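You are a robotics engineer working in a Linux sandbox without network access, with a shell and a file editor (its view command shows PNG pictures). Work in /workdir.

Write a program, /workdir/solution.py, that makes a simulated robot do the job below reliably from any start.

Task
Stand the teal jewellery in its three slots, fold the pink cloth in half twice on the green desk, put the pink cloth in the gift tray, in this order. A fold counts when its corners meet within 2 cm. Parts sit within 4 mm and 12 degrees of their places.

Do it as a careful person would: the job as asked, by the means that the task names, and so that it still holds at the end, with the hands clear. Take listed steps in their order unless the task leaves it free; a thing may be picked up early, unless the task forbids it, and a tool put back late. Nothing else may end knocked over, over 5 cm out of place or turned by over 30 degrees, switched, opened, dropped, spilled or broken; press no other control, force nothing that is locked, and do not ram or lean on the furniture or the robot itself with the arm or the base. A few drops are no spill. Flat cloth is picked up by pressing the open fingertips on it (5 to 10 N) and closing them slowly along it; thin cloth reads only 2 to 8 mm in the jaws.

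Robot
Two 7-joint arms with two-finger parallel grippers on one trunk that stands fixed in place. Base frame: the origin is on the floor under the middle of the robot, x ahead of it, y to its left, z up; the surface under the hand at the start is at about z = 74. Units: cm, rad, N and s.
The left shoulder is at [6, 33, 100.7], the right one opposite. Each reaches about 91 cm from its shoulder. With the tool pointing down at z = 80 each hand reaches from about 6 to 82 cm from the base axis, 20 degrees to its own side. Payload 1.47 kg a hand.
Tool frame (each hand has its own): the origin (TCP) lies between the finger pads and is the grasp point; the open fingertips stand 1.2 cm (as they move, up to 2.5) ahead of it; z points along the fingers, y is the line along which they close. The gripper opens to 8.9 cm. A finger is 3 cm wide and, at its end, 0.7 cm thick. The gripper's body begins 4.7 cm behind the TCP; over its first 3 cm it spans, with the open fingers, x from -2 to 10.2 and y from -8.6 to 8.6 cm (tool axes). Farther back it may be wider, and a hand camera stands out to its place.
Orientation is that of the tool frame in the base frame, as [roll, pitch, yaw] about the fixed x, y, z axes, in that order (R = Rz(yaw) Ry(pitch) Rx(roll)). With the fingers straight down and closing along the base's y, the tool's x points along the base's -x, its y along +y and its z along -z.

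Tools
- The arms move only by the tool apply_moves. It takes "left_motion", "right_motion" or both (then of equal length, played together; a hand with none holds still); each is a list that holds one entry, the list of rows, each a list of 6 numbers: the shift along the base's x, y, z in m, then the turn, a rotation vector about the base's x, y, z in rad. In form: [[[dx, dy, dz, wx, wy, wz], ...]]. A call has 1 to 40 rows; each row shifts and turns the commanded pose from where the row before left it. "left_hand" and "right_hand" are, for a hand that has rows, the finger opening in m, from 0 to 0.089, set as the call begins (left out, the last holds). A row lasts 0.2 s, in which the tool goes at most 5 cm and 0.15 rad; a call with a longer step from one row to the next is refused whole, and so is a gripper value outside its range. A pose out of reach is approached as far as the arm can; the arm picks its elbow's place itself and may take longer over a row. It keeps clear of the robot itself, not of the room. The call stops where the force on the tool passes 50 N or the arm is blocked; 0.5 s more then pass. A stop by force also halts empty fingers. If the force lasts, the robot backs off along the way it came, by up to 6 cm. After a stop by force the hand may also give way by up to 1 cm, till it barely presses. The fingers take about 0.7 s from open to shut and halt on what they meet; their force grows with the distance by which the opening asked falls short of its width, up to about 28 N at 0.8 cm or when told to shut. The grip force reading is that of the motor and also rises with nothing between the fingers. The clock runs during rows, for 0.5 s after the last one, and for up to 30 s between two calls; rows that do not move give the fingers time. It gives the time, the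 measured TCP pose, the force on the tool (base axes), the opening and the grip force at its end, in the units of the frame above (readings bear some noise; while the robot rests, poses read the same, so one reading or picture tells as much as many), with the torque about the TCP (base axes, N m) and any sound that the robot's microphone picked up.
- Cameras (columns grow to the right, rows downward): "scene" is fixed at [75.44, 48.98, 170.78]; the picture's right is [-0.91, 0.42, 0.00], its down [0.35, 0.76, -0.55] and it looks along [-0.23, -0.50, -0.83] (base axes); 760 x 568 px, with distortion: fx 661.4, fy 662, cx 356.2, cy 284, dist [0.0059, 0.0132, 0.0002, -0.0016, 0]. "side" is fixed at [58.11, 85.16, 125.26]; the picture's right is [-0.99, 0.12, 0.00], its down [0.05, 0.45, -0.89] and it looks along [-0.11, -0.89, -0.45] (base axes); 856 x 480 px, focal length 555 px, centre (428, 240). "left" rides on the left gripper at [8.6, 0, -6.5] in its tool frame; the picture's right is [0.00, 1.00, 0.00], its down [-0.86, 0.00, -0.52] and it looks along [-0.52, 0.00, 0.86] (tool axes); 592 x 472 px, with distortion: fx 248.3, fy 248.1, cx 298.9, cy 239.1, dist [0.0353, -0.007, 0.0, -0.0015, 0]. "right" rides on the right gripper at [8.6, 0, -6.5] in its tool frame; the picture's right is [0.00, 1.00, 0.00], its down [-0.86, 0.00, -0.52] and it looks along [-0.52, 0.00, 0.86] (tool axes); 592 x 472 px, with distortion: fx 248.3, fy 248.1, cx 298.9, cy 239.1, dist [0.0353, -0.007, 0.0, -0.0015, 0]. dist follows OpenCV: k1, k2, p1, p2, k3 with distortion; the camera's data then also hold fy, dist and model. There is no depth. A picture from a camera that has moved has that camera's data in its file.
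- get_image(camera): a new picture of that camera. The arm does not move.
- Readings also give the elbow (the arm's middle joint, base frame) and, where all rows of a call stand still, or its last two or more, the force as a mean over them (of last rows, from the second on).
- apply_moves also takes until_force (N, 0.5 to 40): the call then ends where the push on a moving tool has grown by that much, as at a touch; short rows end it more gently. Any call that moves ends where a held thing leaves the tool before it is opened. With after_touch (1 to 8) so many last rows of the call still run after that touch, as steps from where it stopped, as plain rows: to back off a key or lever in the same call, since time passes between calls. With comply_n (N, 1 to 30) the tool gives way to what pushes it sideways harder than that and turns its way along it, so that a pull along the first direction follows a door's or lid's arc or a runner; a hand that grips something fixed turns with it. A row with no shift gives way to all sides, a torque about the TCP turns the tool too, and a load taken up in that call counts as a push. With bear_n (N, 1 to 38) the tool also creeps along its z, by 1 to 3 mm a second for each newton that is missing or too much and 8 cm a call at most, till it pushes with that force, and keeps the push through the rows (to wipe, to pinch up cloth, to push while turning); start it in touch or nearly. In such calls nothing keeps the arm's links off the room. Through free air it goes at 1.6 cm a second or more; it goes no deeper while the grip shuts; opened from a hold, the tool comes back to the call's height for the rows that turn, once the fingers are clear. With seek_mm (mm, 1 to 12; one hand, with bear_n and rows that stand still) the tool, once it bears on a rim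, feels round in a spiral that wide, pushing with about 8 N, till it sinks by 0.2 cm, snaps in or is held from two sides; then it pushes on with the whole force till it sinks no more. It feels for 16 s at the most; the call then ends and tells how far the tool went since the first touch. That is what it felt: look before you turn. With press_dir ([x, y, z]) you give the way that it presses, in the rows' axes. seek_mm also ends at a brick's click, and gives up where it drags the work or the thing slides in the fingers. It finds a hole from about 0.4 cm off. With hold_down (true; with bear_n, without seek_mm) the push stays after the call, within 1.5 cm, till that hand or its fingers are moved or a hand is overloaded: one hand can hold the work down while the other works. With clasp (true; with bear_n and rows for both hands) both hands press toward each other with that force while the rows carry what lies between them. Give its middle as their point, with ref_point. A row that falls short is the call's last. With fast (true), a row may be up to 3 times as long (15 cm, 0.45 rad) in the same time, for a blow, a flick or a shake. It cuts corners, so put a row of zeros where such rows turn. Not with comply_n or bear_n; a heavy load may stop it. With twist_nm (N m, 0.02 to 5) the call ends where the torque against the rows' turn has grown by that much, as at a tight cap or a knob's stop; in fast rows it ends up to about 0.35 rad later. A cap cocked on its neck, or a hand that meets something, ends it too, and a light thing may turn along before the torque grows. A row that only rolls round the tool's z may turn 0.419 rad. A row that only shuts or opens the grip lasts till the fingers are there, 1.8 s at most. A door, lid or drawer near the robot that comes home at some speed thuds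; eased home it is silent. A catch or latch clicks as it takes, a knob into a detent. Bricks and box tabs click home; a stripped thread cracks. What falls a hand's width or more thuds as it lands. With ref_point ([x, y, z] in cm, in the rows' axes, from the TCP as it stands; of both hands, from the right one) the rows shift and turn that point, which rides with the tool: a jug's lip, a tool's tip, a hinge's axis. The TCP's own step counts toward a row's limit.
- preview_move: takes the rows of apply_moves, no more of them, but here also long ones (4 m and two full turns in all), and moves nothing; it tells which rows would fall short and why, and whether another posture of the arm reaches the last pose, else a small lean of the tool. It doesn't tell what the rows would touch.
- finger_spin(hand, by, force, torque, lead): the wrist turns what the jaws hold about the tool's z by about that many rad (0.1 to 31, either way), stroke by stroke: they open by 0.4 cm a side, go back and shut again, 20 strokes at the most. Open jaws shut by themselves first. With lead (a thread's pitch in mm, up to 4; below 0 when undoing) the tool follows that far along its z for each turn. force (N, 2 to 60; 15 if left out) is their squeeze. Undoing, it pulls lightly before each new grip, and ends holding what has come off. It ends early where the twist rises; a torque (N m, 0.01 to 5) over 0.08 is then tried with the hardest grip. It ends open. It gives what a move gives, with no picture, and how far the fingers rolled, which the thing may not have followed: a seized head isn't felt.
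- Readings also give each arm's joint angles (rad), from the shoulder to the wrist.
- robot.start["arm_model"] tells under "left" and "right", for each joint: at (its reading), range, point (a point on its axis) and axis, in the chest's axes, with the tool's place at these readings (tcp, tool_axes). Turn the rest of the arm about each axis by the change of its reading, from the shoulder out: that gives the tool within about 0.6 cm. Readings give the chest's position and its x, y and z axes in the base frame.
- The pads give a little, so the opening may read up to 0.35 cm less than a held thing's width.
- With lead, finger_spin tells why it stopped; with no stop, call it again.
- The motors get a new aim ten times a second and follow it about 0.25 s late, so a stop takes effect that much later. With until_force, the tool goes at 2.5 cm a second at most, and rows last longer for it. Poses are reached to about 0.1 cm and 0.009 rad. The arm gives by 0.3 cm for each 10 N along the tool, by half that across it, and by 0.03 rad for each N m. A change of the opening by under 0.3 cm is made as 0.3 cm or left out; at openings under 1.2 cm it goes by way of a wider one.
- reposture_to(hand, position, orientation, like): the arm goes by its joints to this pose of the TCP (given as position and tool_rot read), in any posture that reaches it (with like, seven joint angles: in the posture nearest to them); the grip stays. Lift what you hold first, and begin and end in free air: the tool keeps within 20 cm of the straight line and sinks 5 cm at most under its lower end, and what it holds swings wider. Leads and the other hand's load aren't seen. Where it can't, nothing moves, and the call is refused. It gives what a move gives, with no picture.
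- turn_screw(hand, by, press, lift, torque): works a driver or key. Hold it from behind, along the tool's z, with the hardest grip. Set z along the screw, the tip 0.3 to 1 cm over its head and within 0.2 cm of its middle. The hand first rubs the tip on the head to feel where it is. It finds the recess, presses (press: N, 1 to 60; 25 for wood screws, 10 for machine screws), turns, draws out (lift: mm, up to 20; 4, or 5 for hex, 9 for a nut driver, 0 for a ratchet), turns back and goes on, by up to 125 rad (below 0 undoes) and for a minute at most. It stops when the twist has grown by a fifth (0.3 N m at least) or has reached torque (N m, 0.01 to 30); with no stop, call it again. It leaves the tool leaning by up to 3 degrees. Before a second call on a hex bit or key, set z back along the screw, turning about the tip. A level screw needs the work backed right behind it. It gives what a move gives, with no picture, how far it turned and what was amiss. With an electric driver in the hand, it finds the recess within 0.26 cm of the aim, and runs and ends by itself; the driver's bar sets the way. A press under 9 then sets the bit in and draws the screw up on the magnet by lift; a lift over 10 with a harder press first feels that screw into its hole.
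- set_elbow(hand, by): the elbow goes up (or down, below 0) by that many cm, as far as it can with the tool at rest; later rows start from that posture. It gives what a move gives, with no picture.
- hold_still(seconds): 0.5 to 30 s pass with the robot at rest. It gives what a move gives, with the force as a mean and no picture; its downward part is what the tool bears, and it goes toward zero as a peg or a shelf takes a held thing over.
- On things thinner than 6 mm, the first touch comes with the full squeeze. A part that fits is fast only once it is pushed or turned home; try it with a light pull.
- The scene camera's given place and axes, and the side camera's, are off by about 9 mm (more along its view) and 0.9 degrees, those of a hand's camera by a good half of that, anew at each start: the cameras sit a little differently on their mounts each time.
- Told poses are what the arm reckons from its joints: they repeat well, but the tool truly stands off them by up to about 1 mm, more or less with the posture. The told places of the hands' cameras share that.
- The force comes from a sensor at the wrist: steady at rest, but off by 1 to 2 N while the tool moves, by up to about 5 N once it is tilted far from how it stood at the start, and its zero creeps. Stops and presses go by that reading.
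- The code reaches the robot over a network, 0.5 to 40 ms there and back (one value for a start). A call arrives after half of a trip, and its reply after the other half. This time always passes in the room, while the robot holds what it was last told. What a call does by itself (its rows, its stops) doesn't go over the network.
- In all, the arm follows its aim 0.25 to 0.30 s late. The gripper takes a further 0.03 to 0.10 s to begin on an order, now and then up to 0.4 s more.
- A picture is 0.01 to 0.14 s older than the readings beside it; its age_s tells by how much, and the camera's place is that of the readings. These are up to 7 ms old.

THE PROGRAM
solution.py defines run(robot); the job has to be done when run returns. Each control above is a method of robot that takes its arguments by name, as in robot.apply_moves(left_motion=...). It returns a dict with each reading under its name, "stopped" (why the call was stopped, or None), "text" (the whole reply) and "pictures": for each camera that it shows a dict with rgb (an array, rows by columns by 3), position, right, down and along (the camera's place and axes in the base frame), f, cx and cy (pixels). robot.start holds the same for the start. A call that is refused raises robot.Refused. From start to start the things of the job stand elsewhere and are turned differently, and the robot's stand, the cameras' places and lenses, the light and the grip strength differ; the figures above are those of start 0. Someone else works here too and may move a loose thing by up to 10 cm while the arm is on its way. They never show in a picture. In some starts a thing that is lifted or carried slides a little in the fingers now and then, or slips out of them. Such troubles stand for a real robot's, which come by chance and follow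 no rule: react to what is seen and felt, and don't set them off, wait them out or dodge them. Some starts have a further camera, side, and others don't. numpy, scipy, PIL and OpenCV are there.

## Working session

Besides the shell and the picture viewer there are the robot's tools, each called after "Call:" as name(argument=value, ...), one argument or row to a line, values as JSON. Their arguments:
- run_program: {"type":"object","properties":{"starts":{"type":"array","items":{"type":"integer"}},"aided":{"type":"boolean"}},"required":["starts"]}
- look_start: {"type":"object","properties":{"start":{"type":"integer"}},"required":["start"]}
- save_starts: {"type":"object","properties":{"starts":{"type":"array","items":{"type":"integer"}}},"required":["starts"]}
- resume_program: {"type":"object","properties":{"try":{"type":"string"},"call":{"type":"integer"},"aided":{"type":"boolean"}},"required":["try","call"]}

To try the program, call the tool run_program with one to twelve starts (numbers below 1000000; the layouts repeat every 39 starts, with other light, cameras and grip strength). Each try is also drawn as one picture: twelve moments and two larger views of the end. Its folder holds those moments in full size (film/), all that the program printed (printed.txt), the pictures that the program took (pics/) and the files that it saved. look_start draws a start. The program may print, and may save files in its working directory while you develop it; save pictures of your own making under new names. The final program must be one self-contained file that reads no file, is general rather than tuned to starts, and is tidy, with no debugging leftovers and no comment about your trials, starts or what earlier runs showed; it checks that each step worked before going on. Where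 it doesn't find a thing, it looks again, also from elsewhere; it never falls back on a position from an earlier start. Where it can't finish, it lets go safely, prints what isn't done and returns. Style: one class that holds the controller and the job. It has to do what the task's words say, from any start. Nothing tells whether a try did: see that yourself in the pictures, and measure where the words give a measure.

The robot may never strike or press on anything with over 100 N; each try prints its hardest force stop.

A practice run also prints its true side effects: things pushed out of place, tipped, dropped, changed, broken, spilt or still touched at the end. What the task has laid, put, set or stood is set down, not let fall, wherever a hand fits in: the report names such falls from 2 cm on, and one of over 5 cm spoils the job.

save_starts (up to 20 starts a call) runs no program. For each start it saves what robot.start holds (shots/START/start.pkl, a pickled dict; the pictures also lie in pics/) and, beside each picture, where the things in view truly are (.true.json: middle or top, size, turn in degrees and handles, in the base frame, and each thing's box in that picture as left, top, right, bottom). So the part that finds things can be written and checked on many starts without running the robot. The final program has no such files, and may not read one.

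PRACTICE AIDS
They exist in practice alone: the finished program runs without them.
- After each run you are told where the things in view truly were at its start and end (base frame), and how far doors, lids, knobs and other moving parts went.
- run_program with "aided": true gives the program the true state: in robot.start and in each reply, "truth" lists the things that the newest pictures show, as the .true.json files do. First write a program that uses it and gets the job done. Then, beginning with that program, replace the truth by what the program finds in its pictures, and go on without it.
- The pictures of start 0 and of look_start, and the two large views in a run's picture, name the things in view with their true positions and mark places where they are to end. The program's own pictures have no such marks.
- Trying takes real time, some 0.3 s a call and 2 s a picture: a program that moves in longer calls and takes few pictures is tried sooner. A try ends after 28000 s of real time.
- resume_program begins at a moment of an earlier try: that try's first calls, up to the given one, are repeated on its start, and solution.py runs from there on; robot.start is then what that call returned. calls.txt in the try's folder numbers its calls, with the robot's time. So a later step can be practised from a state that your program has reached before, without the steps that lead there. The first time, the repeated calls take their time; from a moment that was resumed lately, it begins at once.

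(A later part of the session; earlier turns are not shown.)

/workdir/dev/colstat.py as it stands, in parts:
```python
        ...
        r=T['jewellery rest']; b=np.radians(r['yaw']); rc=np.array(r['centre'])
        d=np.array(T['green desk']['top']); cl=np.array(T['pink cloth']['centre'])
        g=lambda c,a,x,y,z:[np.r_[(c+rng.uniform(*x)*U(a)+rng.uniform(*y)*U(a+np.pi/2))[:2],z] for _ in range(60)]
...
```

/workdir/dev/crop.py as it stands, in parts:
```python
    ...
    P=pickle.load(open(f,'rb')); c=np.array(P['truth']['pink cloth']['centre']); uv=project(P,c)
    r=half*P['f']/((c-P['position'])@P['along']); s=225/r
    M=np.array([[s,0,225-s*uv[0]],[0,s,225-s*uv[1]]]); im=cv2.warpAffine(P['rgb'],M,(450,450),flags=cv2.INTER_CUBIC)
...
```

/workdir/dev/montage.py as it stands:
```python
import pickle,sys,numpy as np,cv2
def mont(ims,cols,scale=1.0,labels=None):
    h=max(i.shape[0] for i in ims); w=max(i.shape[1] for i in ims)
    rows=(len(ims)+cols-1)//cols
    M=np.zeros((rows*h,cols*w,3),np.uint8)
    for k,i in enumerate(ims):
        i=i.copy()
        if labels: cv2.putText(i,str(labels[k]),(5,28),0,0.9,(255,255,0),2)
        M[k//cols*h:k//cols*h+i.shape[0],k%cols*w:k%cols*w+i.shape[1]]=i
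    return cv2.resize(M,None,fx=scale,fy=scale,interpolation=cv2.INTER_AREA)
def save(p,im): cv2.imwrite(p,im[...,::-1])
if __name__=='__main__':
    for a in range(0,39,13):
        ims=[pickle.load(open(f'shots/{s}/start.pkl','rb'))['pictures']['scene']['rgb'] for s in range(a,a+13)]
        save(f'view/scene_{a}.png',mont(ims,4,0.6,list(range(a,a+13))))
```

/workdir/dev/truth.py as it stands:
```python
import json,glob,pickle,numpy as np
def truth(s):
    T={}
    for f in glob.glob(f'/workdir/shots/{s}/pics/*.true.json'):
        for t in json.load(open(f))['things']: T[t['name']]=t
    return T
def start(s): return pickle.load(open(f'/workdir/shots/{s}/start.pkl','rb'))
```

```bash
cd /workdir; cat > dev/vis.py <<'E'
import cv2, numpy as np
from scipy.optimize import least_squares
from scipy.spatial.transform import Rotation
UP = np.array([0., 0., 1.])
DESK_Z = 74.0
FREE_ROWS = 268
GREY, RED, BLUE = (1/3, 1/3, 1/3), (1, -1, 0), (0, -1, 1)
def turn(v): return Rotation.from_rotvec(v).as_matrix()
def unit(a): return np.array([np.cos(a), np.sin(a), 0.])
def wrap(a): return (a + np.pi) % (2 * np.pi) - np.pi
def place(pose, pts): return np.asarray(pts, float) @ turn(UP * pose[2]).T + [pose[0], pose[1], 0]

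G = dict(zi=76.6, sy=9.9, b0=-8.8, b1=-2.3, bw=2.1, r0=0.6, r1=3.1, rw=1.1, p0=5.2, p1=9.0, pw=0.8, tx=10.3, ty=14., tz=76.8, rx=10.5, ry=3., rz=76.)
def boxes(g=G):
    # (centre x, centre y, half x, half y, z if the camera is outside of the side, z if inside, feature: inside minus outside)
    neg=lambda f:tuple(-x for x in f)
    return {
 'desk': [(0, 0, 24, 43.7, None, 74, neg(RED))],
 'rest': [(0, 0, g['rx'], g['ry'], 74, g['rz'], RED)],
 'tray': [(0, 0, g['tx'], g['ty'], 74, g['tz'], BLUE)] + [((g[k+'0']+g[k+'1'])/2, g['sy'], (g[k+'1']-g[k+'0'])/2, g[k+'w']/2, g['zi'], g['zi'], neg(GREY)) for k in 'brp']}
LOOKS = {  # plane, patches (x0,x1,y0,y1,colour)
 'tray': (76.6, [(-12, 12, -15.7, 15.7, (150, 155, 136)), (-10.3, 10.3, -14, 14, (78, 85, 105)), (-9.9, 9.9, 6.2, 13.6, (205, 192, 170)),
                 (-8.8, -2.3, 8.85, 10.95, (130, 120, 105)), (0.6, 3.1, 9.35, 10.45, (110, 100, 90)), (5.2, 9, 9.5, 10.3, (110, 100, 90))]),
 'rest': (75.5, [(-12.5, 12.5, -5, 5, (150, 155, 136)), (-10.5, 10.5, -3, 3, (185, 148, 100))]),
}
def shades(rgb):
    l = np.log(np.asarray(rgb, np.float32) + 5)
    return np.stack([np.clip(l[..., 0] - l[..., 1], -0.15, 0.3), l[..., 2] - l[..., 1], 0.25 * l[..., 1]], -1)
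class Vis:
    def __init__(s):
        s.mount = {'left': np.zeros(6), 'right': np.zeros(6)}
    def view(s, name, P):
        axes = Rotation.from_matrix([P['right'], P['down'], P['along']]).as_matrix()
        return dict(name=name, rgb=np.asarray(P['rgb'], np.float32), position=np.array(P['position']), axes=axes,
                    K=np.array([P['f'], P.get('fy', P['f']), P['cx'], P['cy']]), dist=P.get('dist', np.zeros(5)))
    def camera(s, v, mount=None):
        m = s.mount[v['name']] if mount is None else mount
        return v['position'] + m[:3] @ v['axes'], turn(m[3:]).T @ v['axes']
    def project(s, v, X, mount=None):
        c, A = s.camera(v, mount)
        d = (X - c) @ A.T
        x, y = np.moveaxis(d[..., :2] / np.maximum(d[..., 2:], 1e-3), -1, 0)
        k1, k2, p1, p2, k3 = v['dist']
        r = np.minimum(x * x + y * y, 3)
        g = 1 + r * (k1 + r * (k2 + r * k3))
        uv = np.stack([x * g + 2 * p1 * x * y + p2 * (r + 2 * x * x), y * g + p1 * (r + 2 * y * y) + 2 * p2 * x * y], -1)
        return np.where((r < 3)[..., None], uv * v['K'][:2] + v['K'][2:], -999)
    def sample(s, v, uv):
        uv = uv.astype(np.float32)
        ok = (uv[..., 0] >= 1) & (uv[..., 0] <= v['rgb'].shape[1] - 2) & (uv[..., 1] >= 1) & (uv[..., 1] <= FREE_ROWS)
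        return cv2.remap(v['rgb'], uv[..., 0], uv[..., 1], cv2.INTER_LINEAR), ok
    def top(s, v, lo, hi, res, z):
        X = np.stack(np.meshgrid(np.arange(lo[0], hi[0], res), np.arange(lo[1], hi[1], res), [z], indexing='ij'), -1)[:, :, 0]
        return (X,) + s.sample(v, s.project(v, X))
    def match(s, v, name, centre, span, yaws, res):
        z, patches = LOOKS[name]
        half = np.hypot(patches[0][1], patches[0][3]); n = int(half / res)
        X, rgb, ok = s.top(v, np.asarray(centre[:2]) - span - half, np.asarray(centre[:2]) + span + half, res, z)
        F = shades(rgb) * ok[..., None]; ok = ok.astype(np.float32)
        g = np.arange(-n, n + 1) * res
        best = (-1, None, 0)
        cor = lambda a, b: cv2.matchTemplate(a, b.astype(np.float32), cv2.TM_CCORR)
        for yaw in yaws:
            a = g[:, None] * np.cos(yaw) + g * np.sin(yaw); b = g * np.cos(yaw) - g[:, None] * np.sin(yaw)
            T = np.zeros(a.shape + (3,)); M = np.zeros(a.shape)
            for x0, x1, y0, y1, col in patches:
                m = (a > x0) & (a < x1) & (b > y0) & (b < y1); T[m] = shades(col); M[m] = 1
            N = cor(ok, M) + 1
            sf = [cor(F[..., k].copy(), M) for k in range(3)]; st = [cor(ok, T[..., k]) for k in range(3)]
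            cov = cor(F, T) - sum(f * t for f, t in zip(sf, st)) / N
            vf = cor((F * F).sum(-1), M) - sum(f * f for f in sf) / N
            vt = cor(ok, (T * T).sum(-1)) - sum(t * t for t in st) / N
            seen = N / M.sum()
            sc = cov / np.maximum(np.sqrt(np.maximum(vf * vt, 1e-6)), 0.5 * vt + 1e-3) * np.minimum(1, seen / 0.7)
            i = np.unravel_index(np.argmax(sc), sc.shape)
            if sc[i] > best[0]: best = (sc[i], np.r_[X[i[0] + n, i[1] + n, :2], yaw], seen[i])
        return best
    def outline(s, name, pose, eye, g=G):
        out = []
        e = (eye - [pose[0], pose[1], 0]) @ turn(UP * pose[2])
        for ib,(cx, cy, hx, hy, z_out, z_in, feat) in enumerate(boxes(g)[name]):
            for k in range(4):
                n, t = unit(k * np.pi / 2), unit((k + 1) * np.pi / 2)
                a, b = (hx, hy) if k % 2 == 0 else (hy, hx)
                z = z_out if (e - [cx, cy, 0]) @ n > a else z_in
                if z is None: continue
                m = int(np.clip(round(2 * b / 0.5), 1, 24))
                for u in (np.arange(m) + 0.5) / m * 2 - 1:
                    out.append(np.r_[np.array([cx, cy, z]) + a * n + u * b * 0.85 * t, n, feat, ib, k, u, z == z_in, min(a, 3)])
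        return np.array(out)
    def edges(s, v, name, pose, reach):
        O = s.outline(name, pose, s.camera(v)[0])
        X = place(pose, O[:, :3]); N = O[:, 3:6] @ turn(UP * pose[2]).T
        p = s.project(v, X); t = s.project(v, X + 0.05 * np.cross(UP, N)) - p; o = s.project(v, X + 0.05 * N) - p
        t /= np.linalg.norm(t, axis=1, keepdims=True) + 1e-9
        n = np.stack([-t[:, 1], t[:, 0]], 1); px = (n * o).sum(1) / 0.05; n *= np.sign(px)[:, None]
        R = np.maximum(np.minimum(reach, O[:, -1]) * abs(px), 2)
        steps = np.arange(-24, 24.1, 0.5)
        prof, ok = zip(*[s.sample(v, p[:, None] + steps[:, None] * n[:, None] + k * t[:, None]) for k in (-1.5, -0.5, 0.5, 1.5)])
        f = (np.mean(prof, 0) * O[:, None, 6:9]).sum(-1)
        from scipy.ndimage import gaussian_filter1d
        gr = -gaussian_filter1d(f, 1.6, axis=1, order=1) * 2
        near = abs(steps) <= R[:, None]
        i = np.clip(np.argmax(np.where(near, gr, -1e9), 1), 1, len(steps) - 2); r = np.arange(len(i))
        a, b, c = gr[r, i - 1], gr[r, i], gr[r, i + 1]
        good = (b > 2.0) & (b >= a) & (b >= c) & (np.all(ok, 0) | ~near).all(1)
        off = steps[i] + 0.25 * (a - c) / np.minimum(a - 2 * b + c, -1e-6)
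        return dict(view=v, name=name, O=O[good], X=O[good, :3], uv=(p + off[:, None] * n)[good], n=n[good], total=(np.all(ok, 0) | ~near).all(1).sum())
    def misfit(s, e, pose, mount=None):
        return ((s.project(e['view'], place(pose, e['X']), mount) - e['uv']) * e['n']).sum(1)
    def fit(s, v, name, pose, reaches=(0.8, 0.4, 0.2)):
        pose = np.array(pose, float)
        for reach in reaches:
            e = s.edges(v, name, pose, reach)
            if len(e['X']) < 8: return None
            p0 = pose
            pose = least_squares(lambda p: np.r_[s.misfit(e, p), (p - p0) * [1, 1, 10]], pose, loss='cauchy', f_scale=1.0).x
        e['pose'] = pose
        return e
E
cat > dev/t_match.py <<'E'
import sys,glob,pickle,time; sys.path.insert(0,'/workdir/dev')
from vis import *
np.set_printoptions(precision=2,suppress=True,linewidth=200)
from truth import *
V=Vis()
for s in range(int(sys.argv[1]),int(sys.argv[2])):
    T=truth(s); S=start(s); line=f'{s:2d}'
    for name,tn,per in(('tray','blue gift tray',360),('rest','jewellery rest',180)):
        tp=np.r_[T[tn]['centre'][:2],np.radians(T[tn]['yaw'])]
        for c in('left','right'):
            v=V.view(c,S['pictures'][c]); t0=time.time()
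            sc,p,seen=V.match(v,name,(58,-10),np.array([32,55]),np.radians(np.arange(0,per,6)),0.6)
            d=p-tp; d[2]=(np.degrees(d[2])+per/2)%per-per/2
            line+=f' | {name[0]}{c[0]} {sc:.2f} {seen:.2f} '+('ok ' if np.hypot(*d[:2])<2 and abs(d[2])<8 else 'BAD')
    print(line,f'{time.time()-t0:.1f}s')
E
python3 dev/t_match.py 0 39
```

```text
 0 | tl 0.37 0.91 BAD | tr 0.63 0.71 BAD | rl 0.65 1.00 ok  | rr 0.69 0.79 ok  0.4s
 1 | tl 0.64 0.62 BAD | tr 0.55 0.51 BAD | rl 0.56 1.00 ok  | rr 0.65 0.70 BAD 0.4s
 2 | tl 0.46 0.44 BAD | tr 0.83 0.75 ok  | rl 0.66 0.82 BAD | rr 0.63 0.89 ok  0.4s
 3 | tl 0.44 0.69 BAD | tr 0.89 0.95 ok  | rl 0.66 1.00 ok  | rr 0.77 0.71 BAD 0.4s
 4 | tl 0.54 0.52 ok  | tr 0.82 0.70 BAD | rl 0.61 1.00 ok  | rr 0.73 0.85 ok  0.4s
 5 | tl 0.44 0.69 BAD | tr 0.49 0.79 BAD | rl 0.57 1.00 ok  | rr 0.69 0.66 BAD 0.5s
 6 | tl 0.58 0.50 BAD | tr 0.50 0.76 BAD | rl 0.56 1.00 BAD | rr 0.63 0.73 BAD 0.5s
 7 | tl 0.37 0.71 BAD | tr 0.69 0.60 ok  | rl 0.58 1.00 ok  | rr 0.74 0.76 ok  0.5s
 8 | tl 0.38 0.37 BAD | tr 0.79 0.85 BAD | rl 0.58 1.00 BAD | rr 0.62 1.00 ok  0.4s
 9 | tl 0.47 0.73 BAD | tr 0.42 0.70 BAD | rl 0.59 0.71 BAD | rr 0.54 0.98 BAD 0.4s
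10 | tl 0.75 0.80 BAD | tr 0.83 0.97 ok  | rl 0.70 0.70 BAD | rr 0.72 0.77 BAD 0.4s
11 | tl 0.84 0.76 BAD | tr 0.88 0.89 ok  | rl 0.58 1.00 BAD | rr 0.68 1.00 ok  0.4s
12 | tl 0.34 0.82 BAD | tr 0.61 0.69 BAD | rl 0.72 0.70 BAD | rr 0.54 0.69 BAD 0.4s
13 | tl 0.52 0.72 BAD | tr 0.78 0.63 ok  | rl 0.60 0.68 BAD | rr 0.57 0.70 BAD 0.3s
14 | tl 0.47 0.70 BAD | tr 0.53 0.71 BAD | rl 0.61 1.00 ok  | rr 0.63 0.74 BAD 0.3s
15 | tl 0.74 0.82 BAD | tr 0.84 0.72 BAD | rl 0.71 1.00 ok  | rr 0.57 0.72 BAD 0.3s
16 | tl 0.76 0.68 BAD | tr 0.85 0.76 ok  | rl 0.76 0.70 BAD | rr 0.70 0.77 ok  0.4s
17 | tl 0.40 0.66 BAD | tr 0.54 0.51 ok  | rl 0.67 0.70 BAD | rr 0.61 0.87 BAD 0.4s
18 | tl 0.58 0.60 BAD | tr 0.87 0.76 ok  | rl 0.60 1.00 ok  | rr 0.61 0.71 BAD 0.5s
19 | tl 0.56 0.53 BAD | tr 0.81 0.75 BAD | rl 0.72 0.75 BAD | rr 0.65 1.00 ok  0.4s
20 | tl 0.41 0.76 BAD | tr 0.82 0.70 ok  | rl 0.60 0.73 BAD | rr 0.67 0.64 BAD 0.5s
21 | tl 0.45 0.70 BAD | tr 0.74 0.60 ok  | rl 0.59 1.00 BAD | rr 0.67 0.68 BAD 0.4s
22 | tl 0.42 0.75 BAD | tr 0.44 0.75 BAD | rl 0.59 0.71 BAD | rr 0.55 0.83 BAD 0.3s
23 | tl 0.43 0.70 BAD | tr 0.58 0.49 ok  | rl 0.58 1.00 ok  | rr 0.68 0.71 BAD 0.3s
24 | tl 0.46 0.70 BAD | tr 0.89 0.87 ok  | rl 0.69 1.00 ok  | rr 0.58 0.74 BAD 0.3s
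25 | tl 0.67 0.61 BAD | tr 0.89 0.71 ok  | rl 0.54 0.93 BAD | rr 0.45 0.66 BAD 0.4s
26 | tl 0.75 0.69 ok  | tr 0.84 0.89 ok  | rl 0.71 0.71 BAD | rr 0.61 0.97 ok  0.5s
27 | tl 0.41 0.89 BAD | tr 0.87 0.98 ok  | rl 0.61 0.79 BAD | rr 0.64 0.66 BAD 0.4s
28 | tl 0.64 0.70 BAD | tr 0.84 0.84 BAD | rl 0.56 1.00 BAD | rr 0.49 0.58 BAD 0.4s
29 | tl 0.67 0.62 BAD | tr 0.87 0.75 ok  | rl 0.59 1.00 ok  | rr 0.59 0.74 BAD 0.4s
30 | tl 0.80 0.91 BAD | tr 0.83 0.88 ok  | rl 0.58 1.00 ok  | rr 0.74 0.69 ok  0.4s
31 | tl 0.41 0.58 BAD | tr 0.82 0.96 ok  | rl 0.66 0.83 BAD | rr 0.59 0.71 BAD 0.4s
32 | tl 0.38 0.84 BAD | tr 0.52 0.81 BAD | rl 0.57 1.00 ok  | rr 0.62 0.85 BAD 0.3s
33 | tl 0.75 0.69 BAD | tr 0.84 0.71 BAD | rl 0.57 1.00 ok  | rr 0.74 0.70 BAD 0.3s
34 | tl 0.47 0.71 BAD | tr 0.74 0.81 BAD | rl 0.61 1.00 ok  | rr 0.65 0.62 BAD 0.3s
35 | tl 0.41 0.70 BAD | tr 0.42 0.70 BAD | rl 0.65 0.80 ok  | rr 0.63 0.69 ok  0.3s
36 | tl 0.37 0.70 BAD | tr 0.51 0.86 BAD | rl 0.60 1.00 ok  | rr 0.66 0.61 BAD 0.3s
37 | tl 0.55 0.69 BAD | tr 0.67 0.60 BAD | rl 0.61 1.00 ok  | rr 0.67 0.69 BAD 0.3s
38 | tl 0.67 0.62 BAD | tr 0.86 0.83 ok  | rl 0.69 1.00 ok  | rr 0.73 0.62 BAD 0.4s
```

```bash
cd /workdir; cat > dev/t2.py <<'E'
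import sys,glob,pickle,time; sys.path.insert(0,'/workdir/dev')
from vis import *
from montage import *
from truth import *
V=Vis(); ims=[]; L=[]
for s in [4,8,15,19,28,33,1,25,22,35,9,5]:
    T=truth(s); S=start(s)
    M=None
    for c in('left','right'):
        v=V.view(c,S['pictures'][c])
        X,rgb,ok=V.top(v,(15,-75),(105,55),0.3,76)
        w=ok/(np.linalg.norm(X-v['position'],axis=-1)+1)
        if M is None: M=rgb*ok[...,None]; W=w
        else: M=np.where((w>W)[...,None],rgb,M)
    M=np.ascontiguousarray(M.astype(np.uint8))
    sc,p,seen=V.match(v,'tray',(58,-10),np.array([32,55]),np.radians(np.arange(0,360,6)),0.6)
    px=lambda P:np.int32([( (q[1]+75)/0.3,(q[0]-15)/0.3) for q in P])
    cv2.polylines(M,[px(place(p,[(-10,6,0),(10,6,0),(10,14,0),(-10,14,0),(-10,-14,0),(10,-14,0),(10,6,0)]))],False,(255,0,0),1)
    ims.append(M[::-1,::-1].copy()); L.append(s)
save('view/a.png',mont(ims,4,1,L))
E
python3 dev/t2.py
```

```text
(no output)
```

View /workdir/view/a.png

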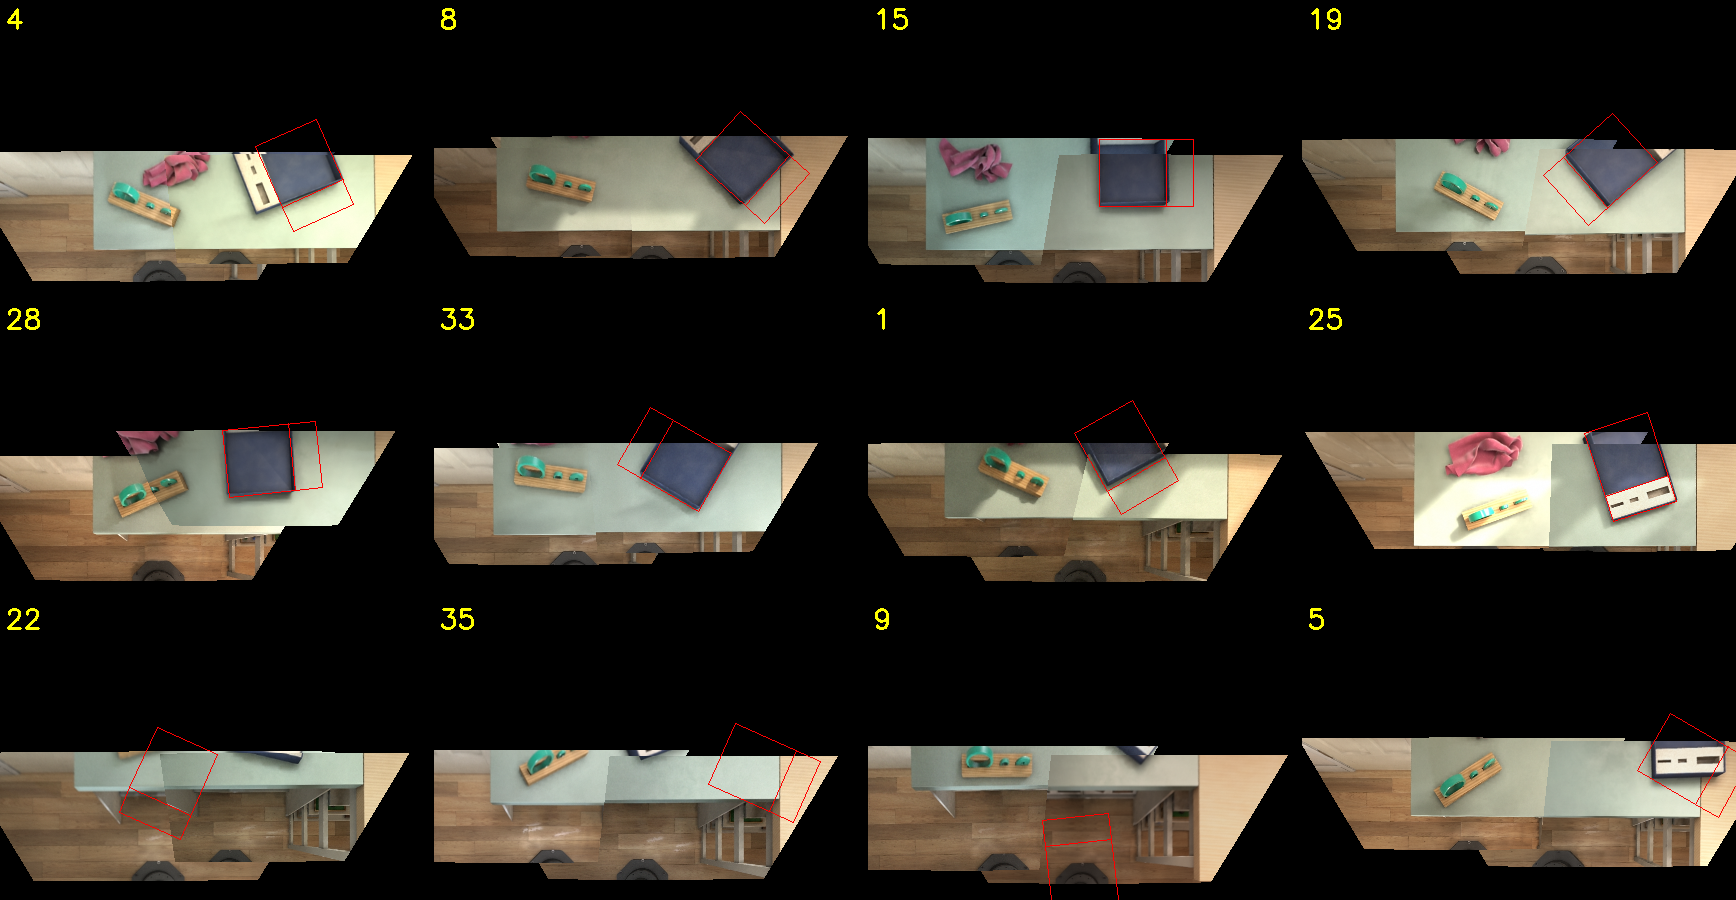

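```bash
cd /workdir; python3 - <<'E'
import re
s=open('dev/vis.py').read()
s=s.replace('''    def view(s, name, P):
        axes = Rotation.from_matrix([P['right'], P['down'], P['along']]).as_matrix()
        return dict(''','''    def view(s, name, P, state):
        v = s.view0(name, P)
        R = Rotation.from_euler('xyz', state[name + '_tool_rot']).as_matrix(); p = np.array(state[name + '_position']); w = state[name + '_gripper_width'] / 2
        free = np.zeros(v['rgb'].shape[:2], np.uint8); free[1:430, 1:-1] = 1
        tip = 3.0 - 0.06 * w * w
        for side in (-1, 1):
            pts = [(x, side * y, z) for x in (-2, 2) for y, z in ((w - 0.5, tip), (w + 1.3, tip), (w - 0.5, -5), (w / 2 + 7, -5), (w / 2 + 6.5, -2.5))]
            uv = s.project(v, p + np.array(pts) @ R.T)
            cv2.fillConvexPoly(free, cv2.convexHull(uv[uv[:, 1] > 0].astype(np.int32)), 0)
        v['free'] = free
        return v
    def view0(s, name, P):
        axes = Rotation.from_matrix([P['right'], P['down'], P['along']]).as_matrix()
        return dict(''')
s=s.replace('''        ok = (uv[..., 0] >= 1) & (uv[..., 0] <= v['rgb'].shape[1] - 2) & (uv[..., 1] >= 1) & (uv[..., 1] <= FREE_ROWS)
''','''        ok = cv2.remap(v['free'], uv[..., 0], uv[..., 1], cv2.INTER_NEAREST) > 0
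''')
open('dev/vis.py','w').write(s)
E
ls runs/021_start0/*.pkl runs/007_start0/*.pkl
cat > dev/t2.py <<'E'
import sys,glob,pickle,time; sys.path.insert(0,'/workdir/dev')
from vis import *
from montage import *
from truth import *
V=Vis(); ims=[]; L=[]
fs=['runs/022_start3/p01_left_over.pkl','runs/022_start14/p04_right_tray.pkl']
seen=set()
for f in sorted(glob.glob('runs/0[01]*/p*.pkl')):
    P=pickle.load(open(f,'rb')); c='left' if 'left' in f else 'right' if 'right' in f else None
    if c and 'state' in P and round(P['state'][c+'_gripper_width']) not in seen: seen.add(round(P['state'][c+'_gripper_width'])); fs.append(f)
for f in fs[:6]:
    P=pickle.load(open(f,'rb')); c='left' if 'left' in f else 'right'
    v=V.view(c,P,P['state']); im=P['rgb'].copy()
    cv2.drawContours(im,cv2.findContours(v['free'],cv2.RETR_LIST,cv2.CHAIN_APPROX_NONE)[0],-1,(255,0,0),1)
    ims.append(im); L.append(P['state'][c+'_gripper_width'])
save('view/a.png',mont(ims,3,0.8,L))
E
python3 dev/t2.py
```

```text
runs/007_start0/p01_scene.pkl
runs/007_start0/p02_left.pkl
runs/007_start0/p03_scene.pkl
runs/021_start0/p01_left.pkl
runs/021_start0/p02_left.pkl
runs/021_start0/p03_left.pkl
runs/021_start0/p04_side.pkl
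runs/021_start0/p05_left.pkl
runs/021_start0/p06_side.pkl
runs/021_start0/p07_side.pkl
runs/021_start0/p08_side.pkl
runs/021_start0/p09_right.pkl
runs/021_start0/p10_side.pkl
runs/021_start0/p11_right.pkl
runs/021_start0/p12_side.pkl
runs/021_start0/p13_left.pkl
runs/021_start0/p14_side.pkl
runs/021_start0/p15_side.pkl
runs/021_start0/p16_side.pkl
runs/021_start0/p17_right.pkl
runs/021_start0/p18_side.pkl
runs/021_start0/p19_side.pkl
runs/021_start0/p20_right.pkl
```

View /workdir/view/a.png

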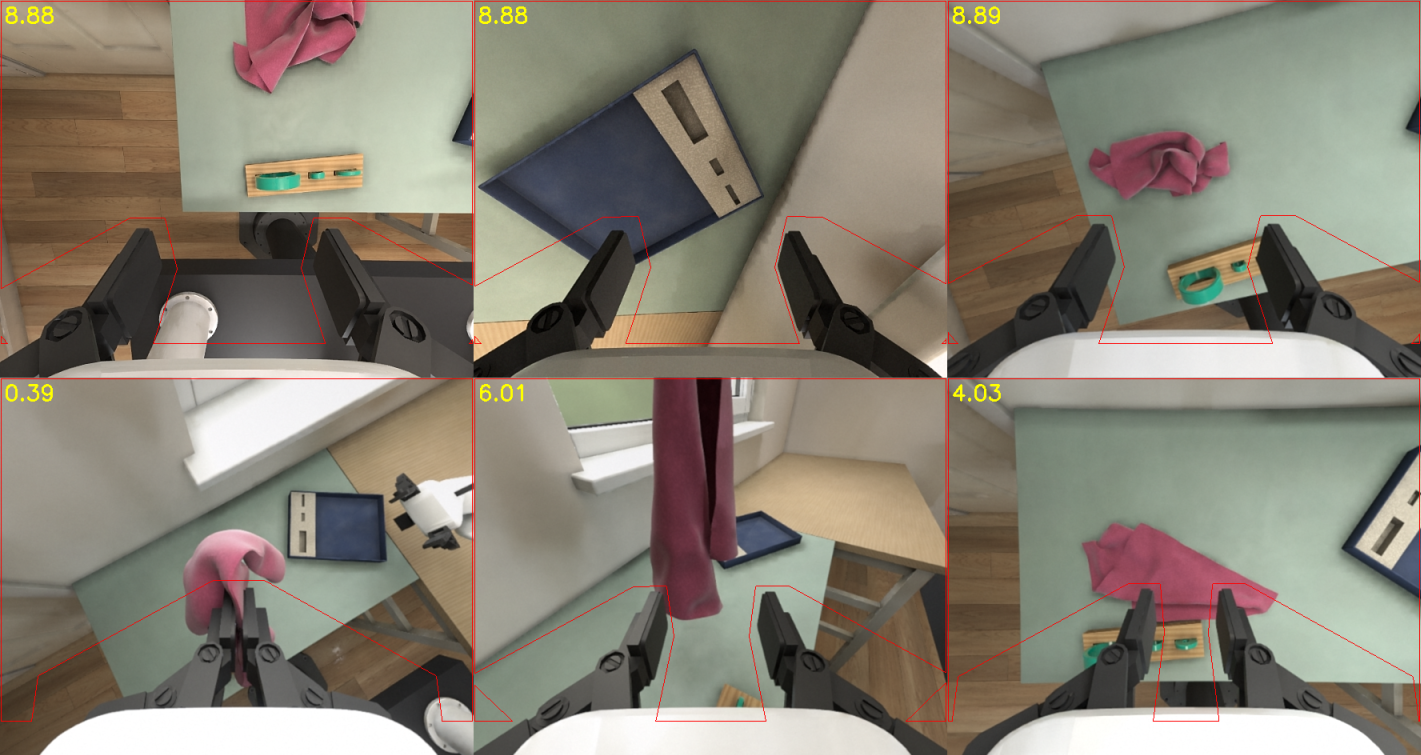

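```bash
cd /workdir; sed -i 's/free\[1:430/free[1:400/; s/(w \/ 2 + 7, -5), (w \/ 2 + 6.5, -2.5)/(w \/ 2 + 7, -5), (w \/ 2 + 5, -2.5)/' dev/vis.py
cat > dev/t_ba.py <<'E'
import sys,glob,pickle,time; sys.path.insert(0,'/workdir/dev')
from vis import *
import vis
from montage import *
np.set_printoptions(precision=2,suppress=True,linewidth=200)
def load(d,V):
    S=pickle.load(open(d+'/start.pkl','rb')); vs=[V.view(c,S['pictures'][c],S) for c in('left','right')]
    for f in sorted(glob.glob(d+'/p*.pkl')):
        P=pickle.load(open(f,'rb')); vs.append(V.view('left' if 'left' in f else 'right',P,P['state']))
    T=P['truth']
    tp={'tray':np.r_[T['blue gift tray']['centre'][:2],np.radians(T['blue gift tray']['yaw'])],'rest':np.r_[T['jewellery rest']['centre'][:2],np.radians(T['jewellery rest']['yaw'])],'desk':np.r_[T['green desk']['top'][:2],0]}
    return vs,tp
NAMES=['desk','tray','rest']
def ba(V,E,poses):
    def res(x):
        out=[x[:12]/np.tile([.3,.3,.3,.006,.006,.006],2)]
        for e in E:
            k=NAMES.index(e['name']); h=0 if e['view']['name']=='left' else 6
            out.append(V.misfit(e,x[12+3*k:15+3*k],x[h:h+6]))
        return np.concatenate(out)
    x=np.r_[V.mount['left'],V.mount['right'],np.concatenate([poses[n] for n in NAMES])]
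    r=least_squares(res,x,loss='soft_l1',f_scale=0.7,x_scale='jac'); x=r.x
    V.mount={'left':x[:6],'right':x[6:12]}
    return {n:x[12+3*k:15+3*k] for k,n in enumerate(NAMES)},r
if __name__=='__main__':
  ALL={}
  for d in sorted(glob.glob('runs/022_start*')):
    V=Vis(); vs,tp=load(d,V); E=[]; t0=time.time()
    for v in vs:
        for n in('tray','rest'):
            sc,p,seen=V.match(v,n,tp[n],2.5,tp[n][2]+np.radians([-3,0,3]),0.25)
            if seen>0.5 and sc>0.5:
                e=V.fit(v,n,p)
                if e: E.append(e)
        e=V.fit(v,'desk',tp['desk'],(2,0.8,0.4))
        if e: E.append(e)
    poses,r=ba(V,E,tp)
    for it in range(2):
        E=[V.edges(e['view'],e['name'],poses[e['name']],0.25) for e in E]
        poses,r=ba(V,E,poses)
    print(d,len(E),f'{time.time()-t0:.1f}s mad {np.median(abs(r.fun)):.2f}',V.mount['left']*[1,1,1,57,57,57],V.mount['right']*[1,1,1,57,57,57],*[(poses[n]-tp[n])*[1,1,57] for n in NAMES])
    ALL[d]=(V.mount,poses,tp)
    if len(sys.argv)>1 and d.endswith('t'+sys.argv[1]):
        ims=[]
        for v in vs:
            im=cv2.resize(v['rgb'].astype(np.uint8),None,fx=2,fy=2,interpolation=cv2.INTER_CUBIC)
            for e in E:
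                if e['view'] is v:
                    for q,m in zip(e['uv'],V.misfit(e,poses[e['name']])): cv2.circle(im,tuple(np.int32(q*2+1)),2,(255,0,0) if m>0.7 else (0,0,255) if m<-0.7 else (0,255,0),-1)
            ims.append(im[:700])
        save('view/a.png',mont(ims,3,0.55))
  pickle.dump(ALL,open('dev/ba022.pkl','wb'))
E
python3 dev/t_ba.py 3
```

```text
runs/022_start1 24 5.0s mad 0.32 [ 0.02  0.07 -0.3  -0.17  0.17  0.15] [-0.02  0.51 -1.99  0.17  0.67 -0.38] [-1.03  0.93 -0.07] [-0.08 -0.16 -0.28] [-0.05  0.03 -0.38]
runs/022_start11 26 4.9s mad 0.31 [ 0.01 -0.31 -0.55 -0.06  0.    0.37] [-0.1   0.42 -0.59 -0.05  0.45 -0.06] [-0.96 -1.1   0.  ] [-0.04 -0.11 -0.35] [-0.01  0.08  0.27]
runs/022_start14 22 4.9s mad 0.31 [ 0.57 -0.14 -0.34 -0.06  0.4   0.53] [ 0.35  0.08 -1.09 -0.32 -0.06 -0.38] [-0.97  1.06  0.02] [-0.01 -0.01  0.23] [-0.12  0.04  0.29]
runs/022_start18 23 4.6s mad 0.28 [-0.42 -0.09 -0.18 -0.36  0.36 -0.34] [-0.25 -0.39  0.69  0.01  0.21  0.2 ] [-0.88  0.92 -0.03] [ 0.13 -0.04  0.2 ] [ 0.06 -0.04 -0.36]
runs/022_start22 22 4.8s mad 0.33 [-0.28  0.09  0.02 -0.02 -0.09  0.22] [-0.07 -0.4  -0.59 -0.33  0.35  0.35] [-0.89  0.86 -0.11] [-0.1  -0.09  0.07] [-0.01  0.05 -0.25]
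runs/022_start24 25 4.3s mad 0.30 [ 0.66  0.01 -0.1  -0.15  0.5   0.12] [-0.44  0.03  0.17  0.47 -0.01 -0.02] [-0.85  1.02  0.11] [0.09 0.16 0.18] [0.02 0.01 0.39]
runs/022_start25 21 4.6s mad 0.28 [ 0.52  0.54 -0.14  1.27  0.44  0.27] [-0.78 -0.1  -0.56  0.33 -0.56 -0.19] [-0.88 -0.88 -0.1 ] [-0.08  0.02  0.02] [-0.05  0.11  0.08]
runs/022_start28 24 4.2s mad 0.28 [ 0.23 -0.26  0.2   0.21  0.37  0.03] [-0.01  0.06 -0.59 -0.39 -0.09 -0.07] [-0.87  0.95  0.08] [ 0.11 -0.05  0.2 ] [-0.01 -0.03 -0.11]
runs/022_start3 26 6.2s mad 0.41 [ 0.19  0.39 -0.29  0.11 -0.21 -0.04] [-0.3   0.17  0.38 -0.64 -0.27 -0.27] [-0.96 -1.11 -0.13] [-0.04 -0.03  0.32] [-0.01 -0.01 -0.55]
runs/022_start35 26 5.0s mad 0.33 [ 0.29  0.27 -0.12  0.06 -0.86 -0.47] [-0.13 -0.26 -0.33  0.52 -0.16  0.17] [-0.9   0.96  0.08] [ 0.01  0.08 -0.14] [-0.11 -0.04  0.23]
runs/022_start38 26 4.8s mad 0.35 [ 0.63  0.12 -0.21 -0.06 -0.49  0.22] [-0.27  0.32 -1.47 -0.02 -0.13 -0.22] [-0.87 -0.97  0.07] [-0.02  0.03  0.41] [ 0.03 -0.16 -0.02]
runs/022_start9 22 6.9s mad 0.29 [ 0.54  0.34  0.03  0.28 -0.26  0.83] [-0.02 -0.23 -0.27 -0.28 -0.07  0.03] [-0.95 -1.06 -0.02] [-0.04 -0.02  0.39] [-0.08  0.08  0.25]
```

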